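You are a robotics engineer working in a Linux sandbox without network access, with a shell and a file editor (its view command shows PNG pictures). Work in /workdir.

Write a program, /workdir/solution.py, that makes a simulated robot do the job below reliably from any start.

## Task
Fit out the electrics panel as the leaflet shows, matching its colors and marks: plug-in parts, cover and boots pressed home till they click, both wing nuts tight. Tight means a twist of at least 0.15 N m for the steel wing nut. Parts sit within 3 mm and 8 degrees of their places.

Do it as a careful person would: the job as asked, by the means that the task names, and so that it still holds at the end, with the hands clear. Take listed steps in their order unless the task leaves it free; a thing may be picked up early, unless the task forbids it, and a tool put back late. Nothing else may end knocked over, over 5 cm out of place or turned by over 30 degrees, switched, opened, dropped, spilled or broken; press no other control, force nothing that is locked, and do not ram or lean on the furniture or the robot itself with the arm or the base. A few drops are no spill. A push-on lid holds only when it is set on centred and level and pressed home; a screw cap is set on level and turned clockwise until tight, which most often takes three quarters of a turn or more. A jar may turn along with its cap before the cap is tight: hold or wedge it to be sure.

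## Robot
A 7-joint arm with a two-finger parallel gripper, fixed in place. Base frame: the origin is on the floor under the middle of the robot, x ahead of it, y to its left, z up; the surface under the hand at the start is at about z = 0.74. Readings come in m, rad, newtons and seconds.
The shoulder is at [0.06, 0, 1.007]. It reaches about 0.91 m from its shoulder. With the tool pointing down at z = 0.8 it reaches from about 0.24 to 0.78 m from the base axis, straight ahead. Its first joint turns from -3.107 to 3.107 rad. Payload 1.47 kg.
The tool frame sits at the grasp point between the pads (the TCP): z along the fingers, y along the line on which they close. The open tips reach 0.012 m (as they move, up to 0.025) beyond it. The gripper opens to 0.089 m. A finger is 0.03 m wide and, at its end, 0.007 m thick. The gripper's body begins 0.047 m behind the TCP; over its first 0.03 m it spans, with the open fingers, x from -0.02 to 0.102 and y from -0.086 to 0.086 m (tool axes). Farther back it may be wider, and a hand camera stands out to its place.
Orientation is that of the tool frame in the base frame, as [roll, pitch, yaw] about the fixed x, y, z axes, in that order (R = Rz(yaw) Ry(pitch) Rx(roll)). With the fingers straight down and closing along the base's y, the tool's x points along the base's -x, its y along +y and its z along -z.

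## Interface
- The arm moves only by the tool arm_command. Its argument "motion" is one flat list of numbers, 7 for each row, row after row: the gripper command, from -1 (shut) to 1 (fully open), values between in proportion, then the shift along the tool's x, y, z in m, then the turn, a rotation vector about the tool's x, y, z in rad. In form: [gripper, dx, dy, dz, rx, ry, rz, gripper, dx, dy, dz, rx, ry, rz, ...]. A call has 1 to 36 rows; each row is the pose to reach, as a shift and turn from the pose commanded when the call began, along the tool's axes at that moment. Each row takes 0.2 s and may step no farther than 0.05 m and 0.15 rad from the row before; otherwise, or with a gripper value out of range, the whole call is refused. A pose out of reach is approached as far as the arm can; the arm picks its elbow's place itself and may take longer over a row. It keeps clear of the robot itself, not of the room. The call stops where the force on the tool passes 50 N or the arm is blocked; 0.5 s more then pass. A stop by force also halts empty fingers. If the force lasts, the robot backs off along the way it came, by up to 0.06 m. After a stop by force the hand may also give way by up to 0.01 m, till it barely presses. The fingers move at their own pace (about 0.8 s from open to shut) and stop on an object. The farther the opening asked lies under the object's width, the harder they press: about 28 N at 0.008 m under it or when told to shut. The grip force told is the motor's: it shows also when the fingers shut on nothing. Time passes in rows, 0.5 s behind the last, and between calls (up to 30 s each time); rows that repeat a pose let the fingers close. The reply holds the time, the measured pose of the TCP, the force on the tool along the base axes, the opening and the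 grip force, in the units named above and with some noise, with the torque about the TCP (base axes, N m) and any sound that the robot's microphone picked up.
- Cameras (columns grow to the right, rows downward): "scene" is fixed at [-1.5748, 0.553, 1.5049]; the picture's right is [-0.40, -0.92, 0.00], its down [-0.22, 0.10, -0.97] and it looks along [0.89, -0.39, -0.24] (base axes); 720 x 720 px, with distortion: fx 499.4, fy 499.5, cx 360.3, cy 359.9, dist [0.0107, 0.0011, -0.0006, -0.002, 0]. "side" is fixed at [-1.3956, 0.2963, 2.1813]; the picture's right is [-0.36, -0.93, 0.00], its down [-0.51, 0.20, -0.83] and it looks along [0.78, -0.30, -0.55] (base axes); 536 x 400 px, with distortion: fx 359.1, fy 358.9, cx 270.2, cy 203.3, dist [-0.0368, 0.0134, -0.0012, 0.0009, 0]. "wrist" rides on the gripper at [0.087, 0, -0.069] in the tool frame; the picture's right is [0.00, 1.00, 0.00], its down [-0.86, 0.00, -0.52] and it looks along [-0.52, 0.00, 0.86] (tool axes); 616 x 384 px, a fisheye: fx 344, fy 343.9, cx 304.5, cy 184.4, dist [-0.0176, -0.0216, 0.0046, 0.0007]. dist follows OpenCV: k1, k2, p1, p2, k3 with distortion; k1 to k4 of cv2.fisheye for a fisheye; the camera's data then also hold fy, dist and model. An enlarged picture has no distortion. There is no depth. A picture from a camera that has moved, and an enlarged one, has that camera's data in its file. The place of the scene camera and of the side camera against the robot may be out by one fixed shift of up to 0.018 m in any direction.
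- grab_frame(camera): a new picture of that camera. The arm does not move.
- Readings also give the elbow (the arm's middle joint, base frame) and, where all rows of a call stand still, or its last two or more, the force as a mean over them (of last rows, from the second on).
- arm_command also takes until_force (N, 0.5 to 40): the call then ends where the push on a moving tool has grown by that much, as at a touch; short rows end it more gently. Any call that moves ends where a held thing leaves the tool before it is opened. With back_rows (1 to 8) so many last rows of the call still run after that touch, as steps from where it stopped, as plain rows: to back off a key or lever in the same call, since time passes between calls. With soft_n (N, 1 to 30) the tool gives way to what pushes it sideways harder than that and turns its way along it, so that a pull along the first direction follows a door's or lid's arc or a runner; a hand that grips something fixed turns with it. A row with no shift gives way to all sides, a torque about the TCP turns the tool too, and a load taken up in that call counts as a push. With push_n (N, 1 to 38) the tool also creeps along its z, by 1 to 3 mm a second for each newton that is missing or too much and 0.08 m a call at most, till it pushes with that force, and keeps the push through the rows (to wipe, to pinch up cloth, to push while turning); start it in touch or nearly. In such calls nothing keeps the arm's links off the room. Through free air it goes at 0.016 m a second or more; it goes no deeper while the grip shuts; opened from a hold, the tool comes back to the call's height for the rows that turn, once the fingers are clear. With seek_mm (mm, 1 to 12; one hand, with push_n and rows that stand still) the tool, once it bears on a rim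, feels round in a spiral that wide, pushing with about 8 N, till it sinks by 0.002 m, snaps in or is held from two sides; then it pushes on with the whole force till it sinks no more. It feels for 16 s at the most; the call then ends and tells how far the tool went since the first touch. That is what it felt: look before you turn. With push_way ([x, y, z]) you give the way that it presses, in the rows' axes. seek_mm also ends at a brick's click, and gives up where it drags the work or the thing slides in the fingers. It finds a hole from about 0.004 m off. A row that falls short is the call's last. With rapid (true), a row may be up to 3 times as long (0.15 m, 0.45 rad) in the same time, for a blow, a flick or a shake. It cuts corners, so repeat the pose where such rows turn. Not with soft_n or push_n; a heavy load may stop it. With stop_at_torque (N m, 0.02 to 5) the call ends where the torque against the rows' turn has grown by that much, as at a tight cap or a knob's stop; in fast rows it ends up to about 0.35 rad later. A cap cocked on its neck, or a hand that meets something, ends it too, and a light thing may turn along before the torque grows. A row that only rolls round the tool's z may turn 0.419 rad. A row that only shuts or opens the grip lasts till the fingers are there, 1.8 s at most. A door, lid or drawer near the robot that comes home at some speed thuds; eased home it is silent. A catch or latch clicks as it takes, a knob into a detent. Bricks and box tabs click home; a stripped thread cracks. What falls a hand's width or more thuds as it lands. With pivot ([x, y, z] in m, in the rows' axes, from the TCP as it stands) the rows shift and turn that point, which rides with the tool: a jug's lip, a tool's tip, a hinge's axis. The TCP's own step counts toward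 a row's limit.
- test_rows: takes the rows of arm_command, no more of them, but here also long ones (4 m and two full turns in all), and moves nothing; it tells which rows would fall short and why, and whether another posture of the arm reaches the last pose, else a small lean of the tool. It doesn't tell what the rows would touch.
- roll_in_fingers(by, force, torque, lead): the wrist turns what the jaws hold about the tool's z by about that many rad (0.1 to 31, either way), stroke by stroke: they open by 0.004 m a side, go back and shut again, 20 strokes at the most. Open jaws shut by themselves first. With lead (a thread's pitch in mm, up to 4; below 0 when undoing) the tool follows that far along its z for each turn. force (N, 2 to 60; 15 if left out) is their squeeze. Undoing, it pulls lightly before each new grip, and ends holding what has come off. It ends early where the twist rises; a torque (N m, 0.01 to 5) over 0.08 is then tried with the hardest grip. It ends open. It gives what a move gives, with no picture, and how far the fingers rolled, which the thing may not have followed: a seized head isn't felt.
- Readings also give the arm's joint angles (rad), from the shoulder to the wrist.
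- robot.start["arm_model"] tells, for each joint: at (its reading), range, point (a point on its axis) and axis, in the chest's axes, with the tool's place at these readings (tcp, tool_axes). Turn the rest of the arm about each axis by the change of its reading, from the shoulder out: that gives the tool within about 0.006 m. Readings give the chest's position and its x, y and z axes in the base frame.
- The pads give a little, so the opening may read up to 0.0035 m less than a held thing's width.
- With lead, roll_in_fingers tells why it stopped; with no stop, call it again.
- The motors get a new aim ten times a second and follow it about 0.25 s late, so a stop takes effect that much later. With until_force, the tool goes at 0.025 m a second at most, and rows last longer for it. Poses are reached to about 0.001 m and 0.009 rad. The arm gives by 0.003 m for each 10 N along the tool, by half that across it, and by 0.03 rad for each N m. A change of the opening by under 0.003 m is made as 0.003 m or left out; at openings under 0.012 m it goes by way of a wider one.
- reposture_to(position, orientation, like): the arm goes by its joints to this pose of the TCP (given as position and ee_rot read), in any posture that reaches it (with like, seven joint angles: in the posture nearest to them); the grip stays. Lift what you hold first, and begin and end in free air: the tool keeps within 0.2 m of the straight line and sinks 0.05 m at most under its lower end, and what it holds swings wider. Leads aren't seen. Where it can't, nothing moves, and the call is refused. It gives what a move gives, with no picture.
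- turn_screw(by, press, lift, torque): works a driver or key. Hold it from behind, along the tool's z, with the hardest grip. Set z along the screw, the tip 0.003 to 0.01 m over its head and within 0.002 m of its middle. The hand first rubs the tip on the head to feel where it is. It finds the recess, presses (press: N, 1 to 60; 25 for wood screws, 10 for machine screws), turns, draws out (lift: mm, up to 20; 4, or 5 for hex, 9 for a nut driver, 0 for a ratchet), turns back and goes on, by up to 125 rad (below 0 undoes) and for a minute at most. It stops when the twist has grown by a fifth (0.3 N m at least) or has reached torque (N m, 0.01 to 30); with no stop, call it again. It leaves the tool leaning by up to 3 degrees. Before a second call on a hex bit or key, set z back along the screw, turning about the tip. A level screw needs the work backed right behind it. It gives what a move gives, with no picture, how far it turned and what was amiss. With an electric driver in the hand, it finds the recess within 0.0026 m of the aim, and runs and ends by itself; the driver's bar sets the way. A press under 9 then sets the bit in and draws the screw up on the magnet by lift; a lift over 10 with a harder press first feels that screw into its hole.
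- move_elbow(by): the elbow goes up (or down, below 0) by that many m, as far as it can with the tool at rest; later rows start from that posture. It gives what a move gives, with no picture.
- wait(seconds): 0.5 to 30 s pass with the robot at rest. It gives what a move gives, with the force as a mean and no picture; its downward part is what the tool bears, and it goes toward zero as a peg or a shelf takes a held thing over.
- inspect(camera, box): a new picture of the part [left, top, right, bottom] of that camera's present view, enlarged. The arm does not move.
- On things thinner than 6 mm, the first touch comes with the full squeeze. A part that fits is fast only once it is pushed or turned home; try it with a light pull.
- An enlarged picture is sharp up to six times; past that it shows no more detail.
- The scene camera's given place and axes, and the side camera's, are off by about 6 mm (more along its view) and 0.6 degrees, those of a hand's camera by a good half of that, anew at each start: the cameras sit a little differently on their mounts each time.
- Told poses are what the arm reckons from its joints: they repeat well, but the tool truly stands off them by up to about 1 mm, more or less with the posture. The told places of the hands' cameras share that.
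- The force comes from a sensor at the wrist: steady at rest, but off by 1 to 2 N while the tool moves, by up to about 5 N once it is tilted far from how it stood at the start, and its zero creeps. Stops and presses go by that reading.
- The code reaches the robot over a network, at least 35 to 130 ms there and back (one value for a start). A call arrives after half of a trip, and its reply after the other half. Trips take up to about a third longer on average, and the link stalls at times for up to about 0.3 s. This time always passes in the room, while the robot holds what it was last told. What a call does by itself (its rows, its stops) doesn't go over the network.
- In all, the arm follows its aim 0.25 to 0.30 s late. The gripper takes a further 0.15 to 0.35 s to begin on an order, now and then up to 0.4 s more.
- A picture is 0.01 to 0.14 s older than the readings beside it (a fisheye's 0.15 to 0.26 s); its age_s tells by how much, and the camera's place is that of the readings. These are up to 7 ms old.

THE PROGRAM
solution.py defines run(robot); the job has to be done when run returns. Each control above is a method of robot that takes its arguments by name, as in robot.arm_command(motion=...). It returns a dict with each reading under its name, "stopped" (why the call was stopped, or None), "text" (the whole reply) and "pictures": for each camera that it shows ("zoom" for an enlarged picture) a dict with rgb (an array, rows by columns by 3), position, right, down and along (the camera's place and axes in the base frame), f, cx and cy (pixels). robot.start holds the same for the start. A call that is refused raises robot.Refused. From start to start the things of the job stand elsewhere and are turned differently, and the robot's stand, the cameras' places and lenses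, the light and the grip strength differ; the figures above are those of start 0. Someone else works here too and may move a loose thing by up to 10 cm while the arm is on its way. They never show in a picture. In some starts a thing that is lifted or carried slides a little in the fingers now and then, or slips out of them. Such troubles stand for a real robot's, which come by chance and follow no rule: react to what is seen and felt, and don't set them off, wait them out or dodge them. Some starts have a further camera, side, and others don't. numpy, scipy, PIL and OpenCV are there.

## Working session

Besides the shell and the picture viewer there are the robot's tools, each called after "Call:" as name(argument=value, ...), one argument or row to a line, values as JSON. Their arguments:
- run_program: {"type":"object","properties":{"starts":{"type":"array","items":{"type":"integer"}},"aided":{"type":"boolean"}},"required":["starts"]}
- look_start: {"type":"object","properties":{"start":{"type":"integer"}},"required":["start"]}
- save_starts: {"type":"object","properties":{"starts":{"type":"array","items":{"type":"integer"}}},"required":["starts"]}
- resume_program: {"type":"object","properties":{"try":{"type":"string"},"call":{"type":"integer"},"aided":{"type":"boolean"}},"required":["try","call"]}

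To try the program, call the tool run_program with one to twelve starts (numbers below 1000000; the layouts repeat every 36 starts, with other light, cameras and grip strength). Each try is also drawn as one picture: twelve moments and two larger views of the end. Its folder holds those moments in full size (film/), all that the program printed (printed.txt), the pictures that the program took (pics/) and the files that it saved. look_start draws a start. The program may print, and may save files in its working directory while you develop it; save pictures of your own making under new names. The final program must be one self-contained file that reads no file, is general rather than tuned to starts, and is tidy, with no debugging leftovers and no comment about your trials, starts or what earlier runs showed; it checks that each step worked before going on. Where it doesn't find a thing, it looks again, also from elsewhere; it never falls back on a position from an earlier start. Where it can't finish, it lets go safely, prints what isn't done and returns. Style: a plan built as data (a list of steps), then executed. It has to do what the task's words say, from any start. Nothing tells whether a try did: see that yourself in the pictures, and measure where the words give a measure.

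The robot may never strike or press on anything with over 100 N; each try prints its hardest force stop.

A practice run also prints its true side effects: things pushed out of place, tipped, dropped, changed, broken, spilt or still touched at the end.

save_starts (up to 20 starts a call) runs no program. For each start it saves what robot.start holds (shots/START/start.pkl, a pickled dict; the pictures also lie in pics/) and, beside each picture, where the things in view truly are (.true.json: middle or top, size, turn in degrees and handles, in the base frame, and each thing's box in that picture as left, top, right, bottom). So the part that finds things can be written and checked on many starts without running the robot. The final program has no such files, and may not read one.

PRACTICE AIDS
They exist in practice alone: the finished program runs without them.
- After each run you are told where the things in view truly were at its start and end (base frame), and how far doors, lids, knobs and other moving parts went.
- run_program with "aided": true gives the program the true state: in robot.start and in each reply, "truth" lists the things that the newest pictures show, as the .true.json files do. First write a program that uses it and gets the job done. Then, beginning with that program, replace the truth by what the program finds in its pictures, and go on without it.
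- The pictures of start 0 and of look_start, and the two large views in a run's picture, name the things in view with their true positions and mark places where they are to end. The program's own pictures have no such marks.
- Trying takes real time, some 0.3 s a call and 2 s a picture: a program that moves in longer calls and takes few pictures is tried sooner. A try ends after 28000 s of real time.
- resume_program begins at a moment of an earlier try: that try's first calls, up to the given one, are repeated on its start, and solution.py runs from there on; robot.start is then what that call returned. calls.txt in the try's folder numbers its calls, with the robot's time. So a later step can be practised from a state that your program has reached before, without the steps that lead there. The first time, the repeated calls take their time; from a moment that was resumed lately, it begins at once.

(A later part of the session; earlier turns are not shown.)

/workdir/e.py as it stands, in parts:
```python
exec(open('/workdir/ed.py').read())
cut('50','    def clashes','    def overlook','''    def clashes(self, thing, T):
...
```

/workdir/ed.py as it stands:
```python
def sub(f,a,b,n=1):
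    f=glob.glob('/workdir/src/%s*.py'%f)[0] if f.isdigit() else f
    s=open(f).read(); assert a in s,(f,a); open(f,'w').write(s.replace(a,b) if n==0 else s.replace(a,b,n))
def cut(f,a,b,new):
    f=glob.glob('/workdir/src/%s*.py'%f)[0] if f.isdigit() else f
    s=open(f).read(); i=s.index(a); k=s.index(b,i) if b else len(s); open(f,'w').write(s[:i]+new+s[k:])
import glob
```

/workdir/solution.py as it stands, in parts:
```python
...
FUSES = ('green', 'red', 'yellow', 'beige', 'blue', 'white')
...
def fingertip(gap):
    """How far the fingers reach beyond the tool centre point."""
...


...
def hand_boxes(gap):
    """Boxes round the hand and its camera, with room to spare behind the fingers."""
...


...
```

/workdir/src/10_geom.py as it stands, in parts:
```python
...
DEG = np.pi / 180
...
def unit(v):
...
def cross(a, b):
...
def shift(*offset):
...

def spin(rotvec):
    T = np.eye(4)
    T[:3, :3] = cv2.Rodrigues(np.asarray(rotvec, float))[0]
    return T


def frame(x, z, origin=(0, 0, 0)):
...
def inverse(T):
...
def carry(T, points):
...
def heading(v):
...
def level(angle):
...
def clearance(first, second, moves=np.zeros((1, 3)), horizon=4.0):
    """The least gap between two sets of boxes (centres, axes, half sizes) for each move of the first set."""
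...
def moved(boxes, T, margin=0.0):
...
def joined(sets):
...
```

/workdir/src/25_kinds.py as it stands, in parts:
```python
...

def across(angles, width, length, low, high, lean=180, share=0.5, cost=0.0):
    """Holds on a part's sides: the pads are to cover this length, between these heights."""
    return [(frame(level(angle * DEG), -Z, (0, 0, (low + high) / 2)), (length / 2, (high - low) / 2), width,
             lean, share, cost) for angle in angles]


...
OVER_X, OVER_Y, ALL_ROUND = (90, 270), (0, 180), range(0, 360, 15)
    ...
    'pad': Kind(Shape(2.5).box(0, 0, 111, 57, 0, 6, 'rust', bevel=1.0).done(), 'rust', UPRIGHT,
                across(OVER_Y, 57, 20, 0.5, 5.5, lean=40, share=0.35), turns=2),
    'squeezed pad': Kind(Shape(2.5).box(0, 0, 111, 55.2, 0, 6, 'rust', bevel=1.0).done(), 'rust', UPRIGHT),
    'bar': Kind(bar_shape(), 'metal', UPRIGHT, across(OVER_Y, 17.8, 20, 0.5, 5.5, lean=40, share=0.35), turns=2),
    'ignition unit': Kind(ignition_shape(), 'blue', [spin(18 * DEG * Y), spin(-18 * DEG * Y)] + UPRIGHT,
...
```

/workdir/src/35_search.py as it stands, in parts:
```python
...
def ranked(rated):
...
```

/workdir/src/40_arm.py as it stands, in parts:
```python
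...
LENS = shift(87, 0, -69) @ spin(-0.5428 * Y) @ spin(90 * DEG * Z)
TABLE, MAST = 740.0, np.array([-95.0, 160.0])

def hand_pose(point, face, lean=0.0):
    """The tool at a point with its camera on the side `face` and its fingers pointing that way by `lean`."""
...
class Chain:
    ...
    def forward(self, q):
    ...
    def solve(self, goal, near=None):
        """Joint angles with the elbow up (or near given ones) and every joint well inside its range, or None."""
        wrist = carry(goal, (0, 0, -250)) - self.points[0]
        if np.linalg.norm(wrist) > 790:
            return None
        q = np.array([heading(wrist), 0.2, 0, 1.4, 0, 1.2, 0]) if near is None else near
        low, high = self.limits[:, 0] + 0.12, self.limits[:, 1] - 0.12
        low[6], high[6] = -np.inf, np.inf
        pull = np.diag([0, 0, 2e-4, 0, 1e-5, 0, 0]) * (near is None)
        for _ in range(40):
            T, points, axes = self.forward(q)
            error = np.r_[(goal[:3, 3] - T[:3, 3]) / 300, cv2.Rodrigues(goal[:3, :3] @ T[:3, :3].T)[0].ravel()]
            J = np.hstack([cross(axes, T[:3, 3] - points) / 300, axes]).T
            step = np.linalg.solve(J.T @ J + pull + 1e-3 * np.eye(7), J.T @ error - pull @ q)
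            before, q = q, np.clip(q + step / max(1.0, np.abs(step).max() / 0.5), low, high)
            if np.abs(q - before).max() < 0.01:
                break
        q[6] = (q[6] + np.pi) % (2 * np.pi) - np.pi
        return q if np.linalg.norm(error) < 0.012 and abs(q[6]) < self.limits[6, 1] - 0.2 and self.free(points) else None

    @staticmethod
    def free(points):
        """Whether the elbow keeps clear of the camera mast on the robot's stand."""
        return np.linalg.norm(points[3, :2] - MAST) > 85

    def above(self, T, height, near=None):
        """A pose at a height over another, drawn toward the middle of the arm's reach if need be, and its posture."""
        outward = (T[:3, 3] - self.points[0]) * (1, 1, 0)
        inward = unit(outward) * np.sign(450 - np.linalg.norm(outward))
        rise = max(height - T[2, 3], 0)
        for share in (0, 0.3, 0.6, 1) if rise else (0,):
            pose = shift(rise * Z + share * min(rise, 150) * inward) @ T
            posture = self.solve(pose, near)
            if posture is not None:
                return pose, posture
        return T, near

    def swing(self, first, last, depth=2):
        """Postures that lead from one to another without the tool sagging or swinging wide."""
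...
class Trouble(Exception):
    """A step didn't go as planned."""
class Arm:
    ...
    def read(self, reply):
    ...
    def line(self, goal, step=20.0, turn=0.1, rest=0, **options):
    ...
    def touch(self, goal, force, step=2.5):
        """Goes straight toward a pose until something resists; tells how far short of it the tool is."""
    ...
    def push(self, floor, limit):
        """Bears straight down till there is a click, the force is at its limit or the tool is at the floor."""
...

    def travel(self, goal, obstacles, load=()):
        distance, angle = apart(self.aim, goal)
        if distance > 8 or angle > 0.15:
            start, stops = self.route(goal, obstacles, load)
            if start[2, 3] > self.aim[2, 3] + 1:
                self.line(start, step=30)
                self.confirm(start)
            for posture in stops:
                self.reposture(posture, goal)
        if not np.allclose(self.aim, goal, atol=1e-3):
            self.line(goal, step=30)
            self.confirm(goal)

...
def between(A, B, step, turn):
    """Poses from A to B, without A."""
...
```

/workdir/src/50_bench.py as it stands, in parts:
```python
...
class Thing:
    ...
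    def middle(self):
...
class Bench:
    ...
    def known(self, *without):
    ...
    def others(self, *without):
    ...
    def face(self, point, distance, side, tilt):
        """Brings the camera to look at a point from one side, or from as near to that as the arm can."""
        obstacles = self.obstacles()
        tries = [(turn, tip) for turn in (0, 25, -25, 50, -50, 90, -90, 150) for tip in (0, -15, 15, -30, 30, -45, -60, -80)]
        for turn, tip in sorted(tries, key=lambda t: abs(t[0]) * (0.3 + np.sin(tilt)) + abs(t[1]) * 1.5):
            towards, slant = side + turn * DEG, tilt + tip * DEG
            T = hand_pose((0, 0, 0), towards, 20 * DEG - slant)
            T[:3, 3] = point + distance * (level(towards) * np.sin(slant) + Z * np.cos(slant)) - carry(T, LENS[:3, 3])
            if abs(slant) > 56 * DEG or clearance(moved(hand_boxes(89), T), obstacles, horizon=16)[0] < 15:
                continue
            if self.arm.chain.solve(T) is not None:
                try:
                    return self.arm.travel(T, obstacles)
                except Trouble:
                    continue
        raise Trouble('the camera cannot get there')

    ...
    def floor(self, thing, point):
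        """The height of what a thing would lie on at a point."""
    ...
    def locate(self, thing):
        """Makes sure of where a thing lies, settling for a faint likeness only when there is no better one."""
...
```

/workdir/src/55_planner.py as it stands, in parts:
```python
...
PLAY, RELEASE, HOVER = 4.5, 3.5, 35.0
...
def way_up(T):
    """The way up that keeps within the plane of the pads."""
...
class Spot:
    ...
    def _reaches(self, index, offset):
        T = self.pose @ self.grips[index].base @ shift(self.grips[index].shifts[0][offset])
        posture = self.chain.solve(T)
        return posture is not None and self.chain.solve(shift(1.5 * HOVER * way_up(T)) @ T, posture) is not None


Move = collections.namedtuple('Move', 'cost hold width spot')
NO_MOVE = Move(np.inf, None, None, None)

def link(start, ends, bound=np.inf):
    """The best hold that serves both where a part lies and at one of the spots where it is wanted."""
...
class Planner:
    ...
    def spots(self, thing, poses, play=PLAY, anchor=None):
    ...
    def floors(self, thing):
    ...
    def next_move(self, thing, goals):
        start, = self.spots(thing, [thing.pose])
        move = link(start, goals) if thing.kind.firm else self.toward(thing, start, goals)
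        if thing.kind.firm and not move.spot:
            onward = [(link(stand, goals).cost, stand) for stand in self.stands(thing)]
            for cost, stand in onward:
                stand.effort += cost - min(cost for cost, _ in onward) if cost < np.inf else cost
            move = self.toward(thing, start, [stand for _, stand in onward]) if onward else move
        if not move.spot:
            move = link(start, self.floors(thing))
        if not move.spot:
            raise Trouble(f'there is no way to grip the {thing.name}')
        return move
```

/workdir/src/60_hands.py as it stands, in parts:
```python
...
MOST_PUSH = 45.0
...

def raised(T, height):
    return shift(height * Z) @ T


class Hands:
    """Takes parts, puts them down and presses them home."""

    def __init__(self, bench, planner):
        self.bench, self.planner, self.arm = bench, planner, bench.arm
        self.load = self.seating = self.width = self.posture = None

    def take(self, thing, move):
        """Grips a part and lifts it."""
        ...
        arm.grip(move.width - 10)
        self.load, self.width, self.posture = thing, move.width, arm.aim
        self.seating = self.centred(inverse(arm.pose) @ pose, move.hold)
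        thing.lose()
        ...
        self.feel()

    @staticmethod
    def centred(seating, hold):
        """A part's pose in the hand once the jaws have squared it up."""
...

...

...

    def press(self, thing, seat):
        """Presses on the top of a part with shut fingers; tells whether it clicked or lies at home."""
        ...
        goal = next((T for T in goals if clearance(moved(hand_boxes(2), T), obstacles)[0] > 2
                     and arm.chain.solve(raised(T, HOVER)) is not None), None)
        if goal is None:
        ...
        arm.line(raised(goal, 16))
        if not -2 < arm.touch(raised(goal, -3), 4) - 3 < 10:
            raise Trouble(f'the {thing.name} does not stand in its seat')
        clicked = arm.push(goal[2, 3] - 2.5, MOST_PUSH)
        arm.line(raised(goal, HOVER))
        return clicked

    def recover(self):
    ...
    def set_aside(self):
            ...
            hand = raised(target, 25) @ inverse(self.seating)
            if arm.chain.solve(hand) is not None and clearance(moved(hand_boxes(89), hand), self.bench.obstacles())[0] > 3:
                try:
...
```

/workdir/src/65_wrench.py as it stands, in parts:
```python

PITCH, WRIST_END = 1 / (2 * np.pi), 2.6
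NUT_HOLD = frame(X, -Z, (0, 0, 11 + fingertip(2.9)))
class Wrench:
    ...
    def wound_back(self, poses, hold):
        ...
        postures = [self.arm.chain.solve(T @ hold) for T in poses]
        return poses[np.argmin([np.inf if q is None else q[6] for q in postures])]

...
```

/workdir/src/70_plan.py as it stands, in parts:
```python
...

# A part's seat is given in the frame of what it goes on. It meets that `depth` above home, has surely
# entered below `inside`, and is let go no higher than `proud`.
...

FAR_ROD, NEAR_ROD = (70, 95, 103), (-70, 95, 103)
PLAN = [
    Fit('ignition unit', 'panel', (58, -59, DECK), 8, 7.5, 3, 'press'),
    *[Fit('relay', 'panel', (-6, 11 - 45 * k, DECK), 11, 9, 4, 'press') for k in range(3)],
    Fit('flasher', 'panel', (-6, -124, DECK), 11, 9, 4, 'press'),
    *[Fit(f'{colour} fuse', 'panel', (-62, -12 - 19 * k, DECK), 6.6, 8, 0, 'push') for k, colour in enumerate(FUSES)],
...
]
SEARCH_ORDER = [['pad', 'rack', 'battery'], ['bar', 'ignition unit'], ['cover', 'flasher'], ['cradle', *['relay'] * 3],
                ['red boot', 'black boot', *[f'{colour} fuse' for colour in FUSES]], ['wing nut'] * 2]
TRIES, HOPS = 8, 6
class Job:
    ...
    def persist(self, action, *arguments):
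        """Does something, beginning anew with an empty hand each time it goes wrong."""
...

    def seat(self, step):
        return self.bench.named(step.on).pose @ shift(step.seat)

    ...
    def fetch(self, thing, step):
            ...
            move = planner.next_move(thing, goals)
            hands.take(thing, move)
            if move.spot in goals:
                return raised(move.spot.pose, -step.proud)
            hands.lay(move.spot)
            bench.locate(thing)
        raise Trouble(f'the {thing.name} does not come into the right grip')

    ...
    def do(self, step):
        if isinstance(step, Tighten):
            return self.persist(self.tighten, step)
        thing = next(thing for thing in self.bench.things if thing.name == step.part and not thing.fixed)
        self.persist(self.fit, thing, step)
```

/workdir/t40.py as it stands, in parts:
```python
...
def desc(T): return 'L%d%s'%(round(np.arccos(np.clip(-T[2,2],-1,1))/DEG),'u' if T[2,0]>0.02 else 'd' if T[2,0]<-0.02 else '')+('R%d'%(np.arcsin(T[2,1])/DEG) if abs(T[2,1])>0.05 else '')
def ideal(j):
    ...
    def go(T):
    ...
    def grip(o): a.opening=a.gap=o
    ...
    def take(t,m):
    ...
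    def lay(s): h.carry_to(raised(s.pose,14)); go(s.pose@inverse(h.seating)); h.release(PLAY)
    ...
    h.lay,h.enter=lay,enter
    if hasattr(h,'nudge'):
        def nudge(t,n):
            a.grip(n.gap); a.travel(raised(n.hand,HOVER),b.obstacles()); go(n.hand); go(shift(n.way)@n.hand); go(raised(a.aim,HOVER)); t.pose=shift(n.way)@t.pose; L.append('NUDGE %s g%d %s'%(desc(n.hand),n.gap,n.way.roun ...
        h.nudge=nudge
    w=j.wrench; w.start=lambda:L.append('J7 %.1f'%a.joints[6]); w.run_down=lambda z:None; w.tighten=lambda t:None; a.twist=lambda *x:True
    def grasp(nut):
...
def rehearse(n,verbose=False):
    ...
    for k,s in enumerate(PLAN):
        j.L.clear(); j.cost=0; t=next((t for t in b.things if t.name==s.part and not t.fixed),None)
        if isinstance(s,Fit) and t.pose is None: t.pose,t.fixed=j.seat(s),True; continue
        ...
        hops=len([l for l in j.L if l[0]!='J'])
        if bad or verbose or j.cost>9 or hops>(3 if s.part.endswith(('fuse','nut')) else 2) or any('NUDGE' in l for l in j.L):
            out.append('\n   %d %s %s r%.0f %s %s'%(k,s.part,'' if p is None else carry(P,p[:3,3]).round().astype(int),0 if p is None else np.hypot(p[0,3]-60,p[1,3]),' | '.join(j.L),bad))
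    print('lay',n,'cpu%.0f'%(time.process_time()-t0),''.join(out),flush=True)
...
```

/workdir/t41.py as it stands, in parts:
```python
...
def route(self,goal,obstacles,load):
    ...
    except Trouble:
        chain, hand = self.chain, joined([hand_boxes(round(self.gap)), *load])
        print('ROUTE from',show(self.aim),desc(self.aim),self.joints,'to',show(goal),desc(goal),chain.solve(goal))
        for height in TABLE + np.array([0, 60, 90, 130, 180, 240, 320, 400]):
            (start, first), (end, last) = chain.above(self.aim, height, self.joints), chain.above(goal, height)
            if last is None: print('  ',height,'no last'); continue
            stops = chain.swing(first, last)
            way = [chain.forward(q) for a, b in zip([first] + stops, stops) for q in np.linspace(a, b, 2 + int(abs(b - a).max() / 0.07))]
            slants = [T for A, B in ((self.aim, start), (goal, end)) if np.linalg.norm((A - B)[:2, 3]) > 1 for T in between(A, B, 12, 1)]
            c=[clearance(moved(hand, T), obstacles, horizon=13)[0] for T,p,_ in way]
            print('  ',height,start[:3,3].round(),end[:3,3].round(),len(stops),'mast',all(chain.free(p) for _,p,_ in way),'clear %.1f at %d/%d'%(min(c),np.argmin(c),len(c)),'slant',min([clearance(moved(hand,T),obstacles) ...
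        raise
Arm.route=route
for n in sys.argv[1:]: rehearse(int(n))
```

View /workdir/m.png

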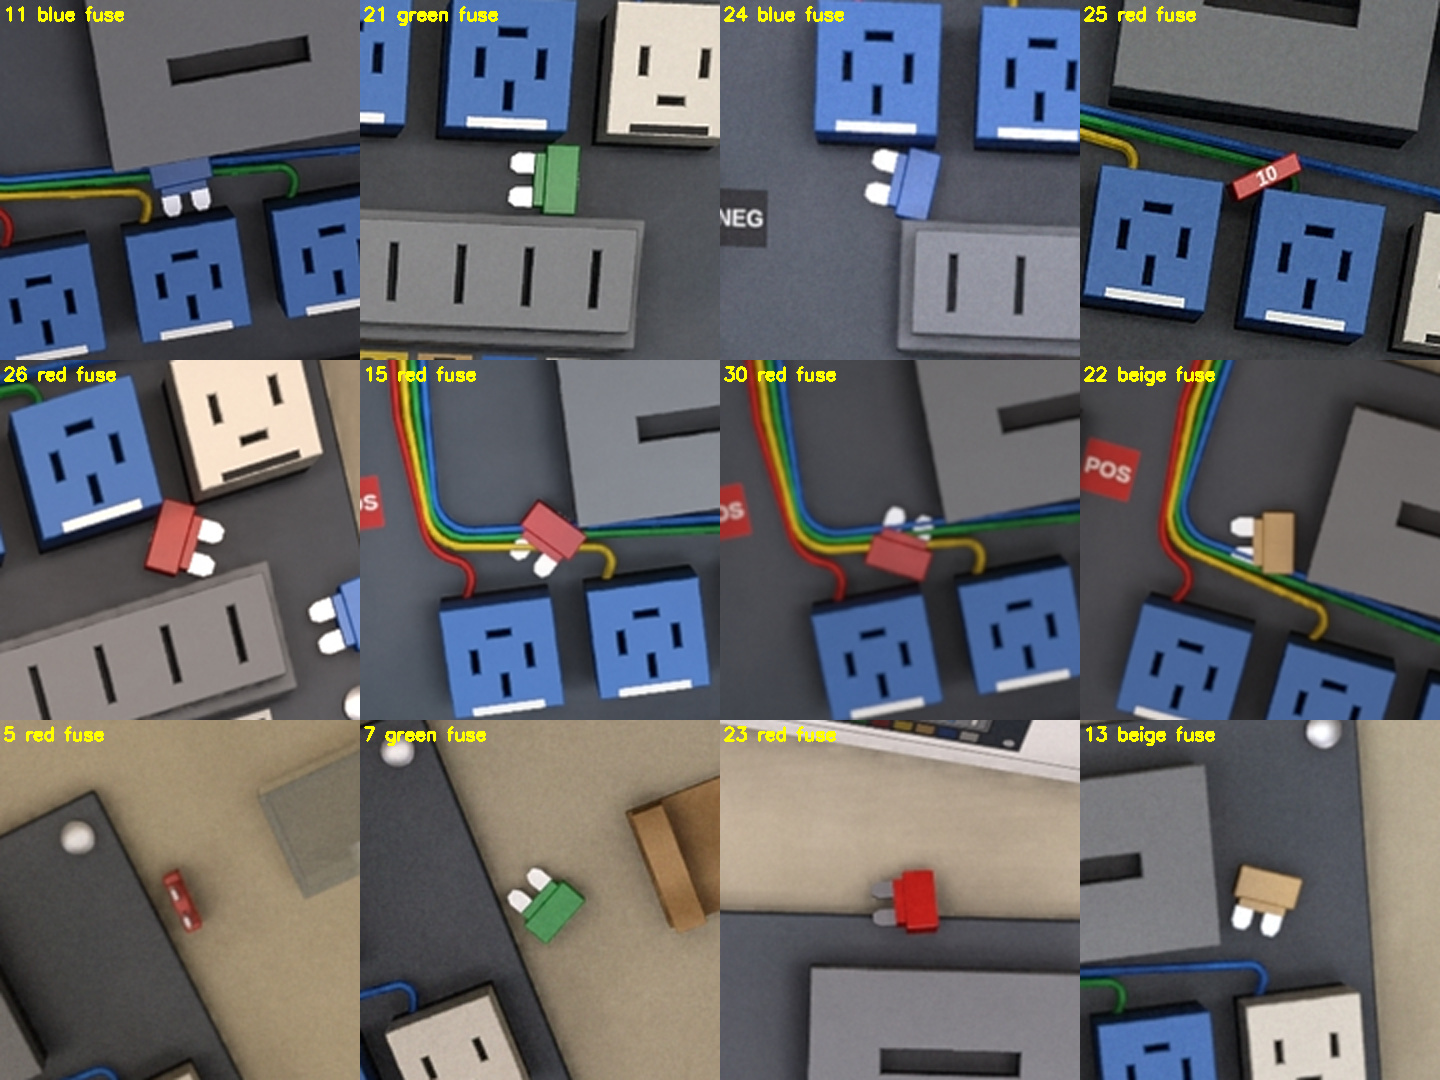

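```bash
cd /workdir; python3 - <<'E'
exec(open('/workdir/ed.py').read())
sub('40',"TABLE, MAST = 740.0, np.array([-95.0, 160.0])","TABLE, MAST, WRIST_END = 740.0, np.array([-95.0, 160.0]), 2.75")
cut('40',"        low[6], high[6] = -np.inf, np.inf","    @staticmethod\n    def free",'''        low[6], high[6] = -np.inf, np.inf
        pull, loose = np.diag([0, 0, 2e-4, 0, 1e-5, 0, 0]) * (near is None), np.ones(7)
        for _ in range(50):
            T, points, axes = self.forward(q)
            error = np.r_[(goal[:3, 3] - T[:3, 3]) / 300, cv2.Rodrigues(goal[:3, :3] @ T[:3, :3].T)[0].ravel()]
            J = np.hstack([cross(axes, T[:3, 3] - points) / 300, axes]).T * loose
            step = np.linalg.solve(J.T @ J + pull + 1e-3 * np.eye(7), J.T @ error - pull @ q)
            before, q = q, np.clip(q + step / max(1.0, np.abs(step).max() / 0.5), low, high)
            if np.abs(q - before).max() < 0.01:
                q[6] = (q[6] + np.pi) % (2 * np.pi) - np.pi if near is None else q[6]
                if abs(q[6]) <= WRIST_END:
                    break
                q[6], loose[6] = np.sign(q[6]) * WRIST_END, 0
        return q if np.linalg.norm(error) < 0.012 and abs(q[6]) <= WRIST_END and self.free(points) else None

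    def reaches(self, *poses):
        """Whether the arm gets to the first pose without swinging its elbow out, and from there to the others."""
        posture = self.solve(poses[0])
        return posture is not None and abs(posture[6]) < WRIST_END and all(self.solve(T, posture) is not None for T in poses[1:])

''')
sub('40',"def above(self, T, height, near=None):","def above(self, T, height, near):")
cut('40',"        chain, hand = self.chain, joined(","    def travel",'''        chain, hand = self.chain, joined([hand_boxes(round(self.gap)), *load])
        posture = chain.solve(goal)
        for room, height in itertools.product((12, 4), TABLE + np.array([0, 60, 90, 130, 180, 240, 320, 400])):
            if posture is None:
                break
            (start, first), (end, last) = chain.above(self.aim, height, self.joints), chain.above(goal, height, posture)
            stops = chain.swing(first, last)
            way = (chain.forward(q) for a, b in zip([first] + stops, stops)
                   for q in np.linspace(a, b, 2 + int(abs(b - a).max() / 0.07)))
            slants = [T for A, B in ((self.aim, start), (goal, end)) if np.linalg.norm((A - B)[:2, 3]) > 1
                      for T in between(A, B, 12, 1)]
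            if all(chain.free(points) and clearance(moved(hand, T), obstacles, horizon=13)[0] > room for T, points, _ in way) \\
                    and all(clearance(moved(hand, T), obstacles)[0] > 2 for T in slants):
                return start, stops
        raise Trouble('there is no free way')

''')
sub('50',"            if self.arm.chain.solve(T) is not None:","            if self.arm.chain.reaches(T):")
sub('55','''        posture = self.chain.solve(T)
        return posture is not None and self.chain.solve(shift(1.5 * HOVER * way_up(T)) @ T, posture) is not None
''','''        return self.chain.reaches(T, shift(1.3 * HOVER * way_up(T)) @ T)
''')
sub('60',"and arm.chain.solve(raised(T, HOVER)) is not None), None)","and arm.chain.reaches(raised(T, HOVER), T)), None)")
sub('60',"if arm.chain.solve(hand) is not None and","if arm.chain.reaches(hand) and")
sub('65',"PITCH, WRIST_END = 1 / (2 * np.pi), 2.6","PITCH, STROKE_END = 1 / (2 * np.pi), 2.6")
sub('65',"WRIST_END","STROKE_END",0)
sub('65',"[np.inf if q is None else q[6] for q in postures]","[np.inf if q is None else (q[6] + STROKE_END) % (2 * np.pi) for q in postures]")
# fetch holds for the pad and the bar
sub('25','''def across(angles, width, length, low, high, lean=180, share=0.5, cost=0.0):
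    """Holds on a part's sides: the pads are to cover this length, between these heights."""
    return [(frame(level(angle * DEG), -Z, (0, 0, (low + high) / 2)), (length / 2, (high - low) / 2), width,
             lean, share, cost) for angle in angles]
''','''def across(angles, width, length, low, high, lean=180, share=0.5, aside=0.0, cost=0.0):
    """Holds on a part's sides: the pads are to cover this length, between these heights."""
    return [(frame(level(angle * DEG), -Z, (aside, 0, (low + high) / 2)), (length / 2, (high - low) / 2), width,
             lean, share, cost) for angle in angles]


def slab_holds(width, asides):
    """Holds on the edges of a flat part: a firm one at its middle, and slighter ones for fetching it from afar."""
    slight = [hold for aside in asides for hold in across(OVER_Y, width, 10, 2, 5.5, 50, 0.45, aside, 4.0)]
    return across(OVER_Y, width, 20, 0.5, 5.5, lean=40, share=0.35) + slight
''')
sub('25',"across(OVER_Y, 57, 20, 0.5, 5.5, lean=40, share=0.35), turns=2)","slab_holds(57, (0, -20, 20, -40, 40)), turns=2)")
sub('25',"across(OVER_Y, 17.8, 20, 0.5, 5.5, lean=40, share=0.35), turns=2)","slab_holds(17.8, (0, -12, 12)), turns=2)")

sub('55',"NO_MOVE = Move(np.inf, None, None, None)","Drag = collections.namedtuple('Drag', 'hand gap way')\nNO_MOVE = Move(np.inf, None, None, None)")
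cut('55',"        if not move.spot:\n            move = link(start, self.floors(thing))",None,'''        return move if move.spot else self.aside(thing)

    def aside(self, thing):
        """The move to a clearing or, where the jaws can't take a part safely, a drag to where they can."""
        start, = self.spots(thing, [thing.pose])
        move = link(start, self.floors(thing), 7.0)
        move = move if move.spot else next(self.drags(thing), None) or link(start, self.floors(thing))
        if move is NO_MOVE:
            raise Trouble(f'there is no way to grip the {thing.name}')
        return move

    def drags(self, thing):
        """Ways to slide a part into the open under a fingertip, the shortest and freest first."""
        bench, obstacles = self.bench, self.bench.obstacles(thing)
        hull, ahead = carry(thing.pose, thing.shape.hull), heading(bench.panel.pose[:3, 0])
        centres, axes, halves = moved(thing.shape.cases, thing.pose)
        core, ways = (centres, axes, np.maximum(halves - 2.2, 0.1)), []
        for length, angle in itertools.product((20, 35, 50, 70, 95, 125), range(0, 360, 15)):
            way = length * level(ahead + angle * DEG)
            room = clearance(core, obstacles, np.linspace(0 * way, way, length // 4))
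            if room.min() > -4 and abs(bench.floor(thing, thing.middle() + way) - hull[:, 2].min()) < 3:
                ways.append((-length + 30 * min(room.min(), 1), way))
        for _, way in ranked(ways):
            spot, = self.spots(thing, [shift(way) @ thing.pose], PLAY + 2)
            if link(spot, [spot], 2.0).spot:
                yield from self.fingerings(thing, way, obstacles)

    def fingerings(self, thing, way, obstacles):
        """Poses of the hand with one fingertip, or both shut, on top of a part and room to go a way."""
        hull = carry(thing.pose, thing.shape.hull)
        top = hull[hull[:, 2] > hull[:, 2].max() - 1].mean(0) - unit(way) * np.ptp(hull @ unit(way)) / 8
        faces = [heading(self.bench.panel.pose[:3, 0]) + k * np.pi / 2 for k in range(4)] + [heading(top)]
        path = np.linspace(0 * way, way, 2 + int(np.linalg.norm(way) / 6))
        for lean, gap, face, finger in itertools.product((0, 20, 35, 50), (0, 42, 62, 88), faces, (1, -1)):
            T = hand_pose(top, face, lean * DEG) @ shift(14 * bool(lean), finger * (gap / 2 + 3) * bool(gap), -fingertip(gap))
            offsets = np.array([(x, y, 0) for x in ((0,) if lean else (0, 9, -9)) for y in (0, 2, -2, 4, -4)]) @ T[:3, :3].T
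            room = clearance(moved(hand_boxes(gap), T), obstacles, (offsets[:, None] + path).reshape(-1, 3), 2.5)
            room = room.reshape(len(offsets), -1).min(1)
            T = shift(offsets[room.argmax()]) @ T
            if room.max() > 1.2 and self.bench.arm.chain.reaches(T, raised(T, HOVER), shift(way) @ T):
                yield Drag(T, gap, way)
''')
cut('60',"def raised(T, height):","class Hands","")
sub('10',"def spin(rotvec):","def raised(T, height):\n    return shift(height * Z) @ T\n\n\ndef spin(rotvec):")
sub('60','''    def press(self, thing, seat):''','''    def drag(self, thing, move):
        """Slides a part along under a fingertip."""
        arm = self.arm
        arm.grip(move.gap)
        arm.travel(raised(move.hand, HOVER), self.bench.obstacles())
        arm.line(raised(move.hand, 9))
        if 0.5 < arm.touch(raised(move.hand, -4), 3) < 8:
            arm.line(raised(arm.aim, -1.8))
            arm.line(shift(move.way) @ arm.aim, step=6)
            thing.pose = shift(move.way) @ thing.pose
        arm.line(raised(arm.aim, HOVER), step=12)

    def relocate(self, thing, move):
        """Brings a part to a halt, and finds out how it has come to lie there."""
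        if isinstance(move, Drag):
            self.drag(thing, move)
        else:
            self.take(thing, move)
            self.lay(move.spot)
        self.bench.locate(thing)

    def press(self, thing, seat):''')
sub('60','''        if not -2 < arm.touch(raised(goal, -3), 4) - 3 < 10:
            raise Trouble(f'the {thing.name} does not stand in its seat')
        clicked = arm.push(goal[2, 3] - 2.5, MOST_PUSH)
        arm.line(raised(goal, HOVER))
        return clicked
''','''        proud = arm.touch(raised(goal, -3), 4) - 3
        if not -2 < proud < 10:
            raise Trouble(f'the {thing.name} does not stand in its seat')
        clicked = arm.push(goal[2, 3] - 2.5, MOST_PUSH)
        arm.line(raised(goal, HOVER))
        return clicked or proud < 1
''')
sub('70','''            hands.take(thing, move)
            if move.spot in goals:
                return raised(move.spot.pose, -step.proud)
            hands.lay(move.spot)
            bench.locate(thing)
''','''            if isinstance(move, Move) and move.spot in goals:
                hands.take(thing, move)
                return raised(move.spot.pose, -step.proud)
            hands.relocate(thing, move)
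''')
sub('70','''    def seat(self, step):''','''    def crowds(self, thing):
        """Whether a part lies on the panel, or so near that fitted parts would bar the way to it."""
        x, y, _ = carry(inverse(self.bench.panel.pose), thing.middle())
        return abs(x) < (135 if y > 30 else 112) and -163 < y < 180

    def clear(self, thing):
        self.bench.locate(thing)
        for _ in range(HOPS):
            if not self.crowds(thing):
                return
            self.hands.relocate(thing, self.planner.aside(thing))

    def seat(self, step):''')
sub('70','''        if isinstance(step, Tighten):
            return self.persist(self.tighten, step)
''','''        if isinstance(step, Clear):
            for thing in self.bench.known():
                if thing.name in step.parts and self.crowds(thing):
                    self.persist(self.clear, thing)
            return
        if isinstance(step, Tighten):
            return self.persist(self.tighten, step)
''')
sub('70','''FAR_ROD, NEAR_ROD = (70, 95, 103), (-70, 95, 103)
PLAN = [
''','''FAR_ROD, NEAR_ROD = (70, 95, 103), (-70, 95, 103)
SMALL_PARTS = ['red boot', 'black boot', *[f'{colour} fuse' for colour in FUSES]]
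PLAN = [
    Clear([*SMALL_PARTS, 'wing nut']),
''')
sub('70',"# A part's seat is given","# Parts that lie on or against the panel are moved off it while it is still bare.\nClear = collections.namedtuple('Clear', 'parts')\n# A part's seat is given")
sub('70','''['cradle', *['relay'] * 3],
                ['red boot', 'black boot', *[f'{colour} fuse' for colour in FUSES]], ['wing nut'] * 2]''','''['cradle', *['relay'] * 3],
                SMALL_PARTS, ['wing nut'] * 2]''')
sub('/workdir/t40.py',"""    if hasattr(h,'nudge'):
        def nudge(t,n):
            a.grip(n.gap); a.travel(raised(n.hand,HOVER),b.obstacles()); go(n.hand); go(shift(n.way)@n.hand); go(raised(a.aim,HOVER)); t.pose=shift(n.way)@t.pose; L.append('NUDGE %s g%d %s'%(desc(n.hand),n.gap,n.way.round()))
        h.nudge=nudge
""","""    def nudge(t,n):
        a.grip(n.gap); a.travel(raised(n.hand,HOVER),b.obstacles()); go(n.hand); go(shift(n.way)@n.hand); go(raised(a.aim,HOVER)); L.append('NUDGE %s%s %s g%d %s'%(t.name,carry(inverse(b.panel.pose),t.middle()).round(),desc(n.hand),n.gap,(n.way@b.panel.pose[:3,:3]).round()[:2])); t.pose=shift(n.way)@t.pose
    h.drag=nudge
""")
sub('/workdir/t40.py',"t=next((t for t in b.things if t.name==s.part and not t.fixed),None)","part=getattr(s,'part','clear'); t=next((t for t in b.things if t.name==part and not t.fixed),None)")
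sub('/workdir/t40.py',"hops>(3 if s.part.endswith(('fuse','nut')) else 2)","hops>(3 if part.endswith(('fuse','nut','clear')) else 2)")
sub('/workdir/t40.py',"%(k,s.part,","%(k,part,")
E
export OMP_NUM_THREADS=1 OPENBLAS_NUM_THREADS=1; (python3 t40.py $(seq 0 17) > a1.txt 2>&1 &) ; timeout 570 python3 t40.py $(seq 18 35) > a2.txt 2>&1; cat a1.txt a2.txt | cut -c1-250
```

```text
lay 0 cpu20 
lay 1 cpu15 
   16 wing nut [-166  314    8] r371 2.5 w34 L20d>L70u FAIL there is no free way
   17 wing nut [-178   40    7] r231 0.2 w34 L2>L0 FAIL there is no free way
lay 2 cpu18 
lay 3 cpu12 
   4 relay [ -96 -316   14] r599  FAIL there is no free way
lay 4 cpu16 
   6 green fuse [ -64 -442    3] r600 1.2 w19 L0>L0 | 2.9 w19 L20d>L70u FAIL there is no free way
   7 red fuse [ -28 -319    3] r562 1.2 w19 L0>L0 | 2.9 w19 L20d>L70u FAIL there is no free way
   8 yellow fuse [ -73 -187    3] r472 1.2 w19 L0>L0 | 2.9 w19 L20d>L70u FAIL there is no free way
   9 beige fuse [-143  421    3] r617 1.2 w19 L0>L0 | 2.9 w19 L20d>L70u FAIL there is no free way
   10 blue fuse [ -70 -238    3] r491 1.2 w19 L0>L0 | 2.9 w19 L20d>L70u FAIL there is no free way
   11 white fuse [-161 -130    3] r374 1.2 w19 L0>L0 | 2.9 w19 L20d>L70u FAIL there is no free way
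lay 5 cpu25 
   0 clear  r0 NUDGE red fuse[  56. -161.   10.] L0 g0 [20. -0.] | NUDGE red fuse[  76. -161.   10.] L0 g0 [20. -0.] | NUDGE red fuse[  96. -161.   10.] L0 g0 [20. -0.] | 1.2 w19 L0>L0 
   4 relay [101 -75  14] r651 0.7 w28 L0>L0 | 2.5 w28 L20d>L70u | 0.1 w28 L0>L0 
   7 red fuse [ 116 -161   12] r692 NUDGE red fuse[ 116. -161.   10.] L0 g0 [20. -0.] FAIL line out of reach
lay 6 cpu11 
   16 wing nut [-114  277    7] r384 2.5 w34 L20d>L70u FAIL there is no free way
   17 wing nut [-180  238    7] r308 2.4 w34 L20d>L70u FAIL there is no free way
lay 7 cpu24 
   6 green fuse [  30 -162    2] r528 NUDGE green fuse[  27. -164.    2.] L0 g42 [-34.  -9.] | 1.4 w19 L0>L0 | 2.9 w19 L20d>L70u | 0.5 w5 L0>L0 
lay 8 cpu13 
   3 relay [-197 -132   14] r340 2.7 w28 L20d>L70u FAIL there is no free way
lay 9 cpu16 
lay 10 cpu18 
lay 11 cpu44 
   0 clear  r0 NUDGE blue fuse[ 21. -38.   9.] L20u g62 [ 0. 95.] | 1.2 w19 L0>L0 | NUDGE wing nut[-114.  101.    7.] L0 g0 [-5. 19.] | 0.4 w34 L2>L0 
   8 yellow fuse [ 141 -352    2] r844 NUDGE yellow fuse[ 140. -355.    2.] L35u g0 [-108.   62.] | 1.3 w19 L0>L0 | 2.9 w19 L20d>L70u | 0.6 w5 L0>L0 
   12 cover [ 172 -130   -1] r782 NUDGE cover[ 172. -130.   11.] L20u g0 [-34.   9.] | 1.7 w34 L30u>L30u 
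lay 12 cpu26 
   0 clear  r0 4.7 w19 L0>L0 | NUDGE wing nut[114.  88.   7.] L0 g0 [20. -0.] | 0.3 w34 L4R-3>L0 
   4 relay [-198 -221   13] r348 2.9 w28 L20d>L70u FAIL there is no free way
lay 13 cpu18 
   0 clear  r0 NUDGE beige fuse[  39. -118.    9.] L0 g0 [-17. -10.] | 1.3 w19 L0>L0 
lay 14 cpu97 
   7 red fuse [-101  357    2] r641 1.2 w19 L0>L0 | 1.2 w19 L0>L0 | 1.2 w19 L0>L0 | 1.2 w19 L0>L0 | 1.2 w19 L0>L0 | 1.2 w19 L0>L0 FAIL the red fuse does not 
   8 yellow fuse [ -18 -171    3] r459 3.6 w19 L0>L0 | 1.2 w19 L0>L0 | 1.2 w19 L0>L0 | 1.2 w19 L0>L0 | 1.2 w19 L0>L0 | 1.2 w19 L0>L0 FAIL the yellow fuse does n
   9 beige fuse [  40 -167    3] r517 3.0 w19 L0>L0 | 1.2 w19 L0>L0 | 1.2 w19 L0>L0 | 1.2 w19 L0>L0 | 1.2 w19 L0>L0 | 1.2 w19 L0>L0 FAIL the beige fuse does no
   10 blue fuse [ -91 -221    3] r390 1.2 w19 L0>L0 | 1.2 w19 L0>L0 | 1.2 w19 L0>L0 | 1.2 w19 L0>L0 | 1.2 w19 L0>L0 | 1.2 w19 L0>L0 FAIL the blue fuse does not
   11 white fuse [  -3 -419    3] r539 1.2 w19 L0>L0 | 1.2 w19 L0>L0 | 1.2 w19 L0>L0 | 1.2 w19 L0>L0 | 1.2 w19 L0>L0 | 1.2 w19 L0>L0 FAIL the white fuse does no
lay 15 cpu23 
   0 clear  r0 NUDGE red fuse[25. -6.  9.] L0 g0 [30. 18.] | 1.2 w19 L0>L0 
   4 relay [ 105 -156   13] r616  FAIL there is no free way
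lay 16 cpu14 
lay 17 cpu19 
   12 cover [ 177 -321    0] r769 NUDGE cover[ 177. -321.   12.] L20u g0 [-5. 19.] | 2.0 w34 L40u>L40u 
lay 18 cpu19 
lay 19 cpu15 
lay 20 cpu19 
   17 wing nut [ 50 280   7] r646  FAIL there is no free way
lay 21 cpu61 
   0 clear  r0 0.1 w16 L0>L0 FAIL there is no way to gri
   6 green fuse [-34 -91   9] r544  FAIL there is no way to gri
   11 white fuse [-34 -91   9] r543 NUDGE white fuse[-34. -94.   9.] L0 g42 [  0. -50.] | 4.1 w19 L20d>L70u | 0.6 w5 L0>L0 
lay 22 cpu15 
   0 clear  r0 0.0 w16 L0>L0 | NUDGE beige fuse[35. -1.  9.] L0 g0 [20. -0.] | 1.5 w19 L0>L0 
   2 relay [ -91 -481   12] r447 2.8 w28 L30d>L60u FAIL there is no free way
   11 white fuse [ -87 -351    1] r371 1.2 w19 L0>L0 FAIL there is no free way
lay 23 cpu39 
   0 clear  r0  FAIL there is no way to gri
   4 relay [ -74 -255   13] r455 2.7 w28 L20d>L70u FAIL there is no free way
   7 red fuse [104 -43   7] r564  FAIL there is no way to gri
   17 wing nut [-108  122    7] r377 NUDGE wing nut[-108.  114.    7.] L0 g42 [-25.  25.] | 0.3 w34 L1>L0 | 1.9 w34 L70u>L20d | 0.5 w3 L0>L0 | J7 -2.3 
lay 24 cpu25 
   0 clear  r0 2.7 w19 L0>L0 | NUDGE blue fuse[-33.   4.   9.] L50u g42 [-13.  48.] | 1.4 w19 L0>L0 
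lay 25 cpu21 
   0 clear  r0 NUDGE red fuse[ 15. -62.  15.] L0 g42 [ 0. 95.] | NUDGE red fuse[15. 33. 15.] L0 g0 [20.  0.] | NUDGE red fuse[35. 33. 15.] L0 g0 [20.  0.] | NUDGE red fuse[55. 33. 15.] L0 g0 [20.  0.] | NUDGE red fuse[75. 33. 15.] L0 g0 [20.  0.] | N
   4 relay [-183 -472   13] r521 2.5 w28 L20d>L70u | 0.1 w28 L0>L0 FAIL there is no free way
lay 26 cpu59 
   0 clear  r0  FAIL there is no way to gri
   7 red fuse [ -33 -104    9] r531  FAIL there is no way to gri
   17 wing nut [ -89 -105    6] r480 NUDGE wing nut[ -89. -105.   14.] L0 g0 [-10.  17.] | 1.2 w3 L0>L0 | J7 -2.6 
lay 27 cpu23 
lay 28 cpu25 
   0 clear  r0 NUDGE beige fuse[-40.  49.   9.] L0 g0 [ -5. -19.] | 1.2 w19 L0>L0 | NUDGE wing nut[-113.  140.    7.] L0 g0 [-17.  10.] | 0.2 w34 L2>L0 
   12 cover [  36 -412    0] r754 NUDGE cover[  36. -412.   11.] L20u g0 [ 5. 19.] | 1.3 w34 L30u>L30u 
lay 29 cpu118 
   0 clear  r0 0.0 w16 L0>L0 | 6.7 w19 L6u>L20d FAIL there is no way to gri
   3 relay [-168 -128   14] r248  FAIL there is no free way
   6 green fuse [ -71 -380    2] r459 1.2 w19 L0>L0 | 1.2 w19 L0>L0 | 1.2 w19 L0>L0 | 1.2 w19 L0>L0 | 1.2 w19 L0>L0 | 1.2 w19 L0>L0 FAIL the green fuse does no
   7 red fuse [144  76   3] r571 1.2 w19 L0>L0 | 1.2 w19 L0>L0 | 1.2 w19 L0>L0 | 1.2 w19 L0>L0 | 1.2 w19 L0>L0 | 1.2 w19 L0>L0 FAIL the red fuse does not 
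   8 yellow fuse [ -62 -221    2] r378 1.2 w19 L0>L0 | 1.2 w19 L0>L0 | 1.2 w19 L0>L0 | 1.2 w19 L0>L0 | 1.2 w19 L0>L0 | 1.2 w19 L0>L0 FAIL the yellow fuse does n
   9 beige fuse [  52 -339    3] r533 1.2 w19 L0>L0 | 1.2 w19 L0>L0 | 1.2 w19 L0>L0 | 1.2 w19 L0>L0 | 1.2 w19 L0>L0 | 1.2 w19 L0>L0 FAIL the beige fuse does no
   10 blue fuse [  53 -407    3] r572 1.2 w19 L0>L0 | 1.2 w19 L0>L0 | 1.2 w19 L0>L0 | 1.2 w19 L0>L0 | 1.2 w19 L0>L0 | 1.2 w19 L0>L0 FAIL the blue fuse does not
   11 white fuse [ 125 -352    3] r603 1.2 w19 L0>L0 | 1.2 w19 L0>L0 | 1.2 w19 L0>L0 | 1.2 w19 L0>L0 | 1.2 w19 L0>L0 | 1.2 w19 L0>L0 FAIL the white fuse does no
lay 30 cpu31 
   0 clear  r0 NUDGE red fuse[25. -3.  9.] L0 g0 [14. 14.] | 1.2 w19 L0>L0 | NUDGE blue fuse[-83.  72.   9.] L0 g88 [-5. 19.] | 2.1 w19 L10u>L10u 
   4 relay [ -78 -398   13] r631 2.5 w28 L20d>L70u FAIL there is no free way
lay 31 cpu12 
   2 relay [144 -94  13] r569 2.8 w28 L30d>L60u FAIL there is no free way
   4 relay [ -73 -252   14] r443 2.7 w28 L20d>L70u FAIL there is no free way
   16 wing nut [  7 526   7] r644 2.9 w34 L20d>L70u FAIL there is no free way
   17 wing nut [101 244   7] r552 2.6 w34 L20d>L70u FAIL there is no free way
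lay 32 cpu12 
lay 33 cpu12 
lay 34 cpu15 
   16 wing nut [-158  143    7] r356 0.2 w34 L3>L0 | 1.9 w34 L70u>L20d FAIL there is no free way
lay 35 cpu10 
   3 relay [ -82 -390   13] r576 2.7 w28 L20d>L70u FAIL there is no free way
```

```bash
cd /workdir; export OMP_NUM_THREADS=1 OPENBLAS_NUM_THREADS=1; python3 - <<'E'
exec(open('/workdir/ed.py').read())
sub('/workdir/t41.py',"chain.above(goal, height)","chain.above(goal, height,chain.solve(goal))")
sub('/workdir/t41.py',"        for height in TABLE","        if chain.solve(goal) is None: raise\n        for height in TABLE")
sub('/workdir/t41.py',"[0, 60, 90, 130, 180, 240, 320, 400]","[130,240,400]")
sub('/workdir/t41.py',"len(stops),","len(stops),first,last,")
E
(python3 t41.py 1 3 8 20 > a1.txt 2>&1 &) ; python3 t41.py 31 35 15 > a2.txt 2>&1; sleep 8; cat a1.txt a2.txt | cut -c1-260
```

```text
ROUTE from p=[309.2  288.26 802.87] r=[179.16  20.    38.83] L20d [ 0.84  0.23 -0.    2.23  0.05  1.02  0.12] to p=[ 463.05 -134.22  814.03] r=[179.6  -69.81  90.52] L70u None
ROUTE from p=[477.8  -63.82 930.23] r=[-180.     12.     10.14] L12d [-0.13  0.04  0.01  2.08 -0.07  1.23 -0.27] to p=[462.84 -88.76 839.34] r=[179.6  -69.81  90.52] L70u None
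lay 1 cpu16 
   16 wing nut [-166  314    8] r371 2.5 w34 L20d>L70u FAIL there is no free way
   17 wing nut [-178   40    7] r231 0.2 w34 L2>L0 FAIL there is no free way
ROUTE from p=[674.89  88.82 900.99] r=[-180.     12.    -17.36] L12d [0.11 0.78 0.01 1.08 0.08 1.48 0.4 ] to p=[655.39 110.62 808.21] r=[180.    20.    82.64] L20d None
lay 3 cpu12 
   4 relay [ -96 -316   14] r599  FAIL there is no free way
ROUTE from p=[326.41 177.02 807.91] r=[ 180.     20.   -160.79] L20d [ 0.53 -0.29 -0.07  3.01 -0.71  0.1  -2.32] to p=[424.91 374.82 807.39] r=[179.85 -69.93 135.11] L70u None
lay 8 cpu12 
   3 relay [-197 -132   14] r340 2.7 w28 L20d>L70u FAIL there is no free way
ROUTE from p=[ 624.48 -150.04  808.16] r=[180.    30.   -66.07] L30d [-0.41  0.89  0.02  1.18  0.33  1.47  0.65] to p=[464.26 -41.06 811.65] r=[179.74 -59.92  90.49] L60u None
ROUTE from p=[ 418.95 -276.51  807.64] r=[180.    20.    23.95] L20d [-0.54  0.33 -0.    2.1  -0.35  0.95 -0.72] to p=[ 464.67 -130.54  809.11] r=[179.62 -69.92  90.62] L70u None
ROUTE from p=[464.74 491.92 804.98] r=[177.16  19.98 165.45] L20d [ 0.95  0.65  0.01  1.67 -0.49  0.71 -1.58] to p=[ 464.66 -135.35  816.01] r=[179.62 -69.92  90.62] L70u None
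ROUTE from p=[576.03 202.05 805.03] r=[178.76  20.   -65.5 ] L20d [0.25 0.54 0.01 1.79 0.42 0.94 1.12] to p=[ 464.66 -135.35  816.01] r=[179.62 -69.92  90.62] L70u None
lay 31 cpu12 
   2 relay [144 -94  13] r569 2.8 w28 L30d>L60u FAIL there is no free way
   4 relay [ -73 -252   14] r443 2.7 w28 L20d>L70u FAIL there is no free way
   16 wing nut [  7 526   7] r644 2.9 w34 L20d>L70u FAIL there is no free way
   17 wing nut [101 244   7] r552 2.6 w34 L20d>L70u FAIL there is no free way
ROUTE from p=[ 367.81 -473.75  807.97] r=[-180.     20.   -177.86] L20d [-1.07  0.45 -0.    1.98  0.55  0.62  1.6 ] to p=[ 464.47 -135.24  807.47] r=[179.82 -69.92  90.25] L70u None
lay 35 cpu9 
   3 relay [ -82 -390   13] r576 2.7 w28 L20d>L70u FAIL there is no free way
ROUTE from p=[631.08 285.03 900.53] r=[-180.     12.     47.15] L12d [ 0.49  0.89 -0.01  0.88 -0.06  1.56 -0.33] to p=[622.87 259.22 806.9 ] r=[-180.     20.    -52.85] L20d None
lay 15 cpu21 
   0 clear  r0 NUDGE red fuse[25. -6.  9.] L0 g0 [30. 18.] | 1.2 w19 L0>L0 
   4 relay [ 105 -156   13] r616  FAIL there is no free way
```

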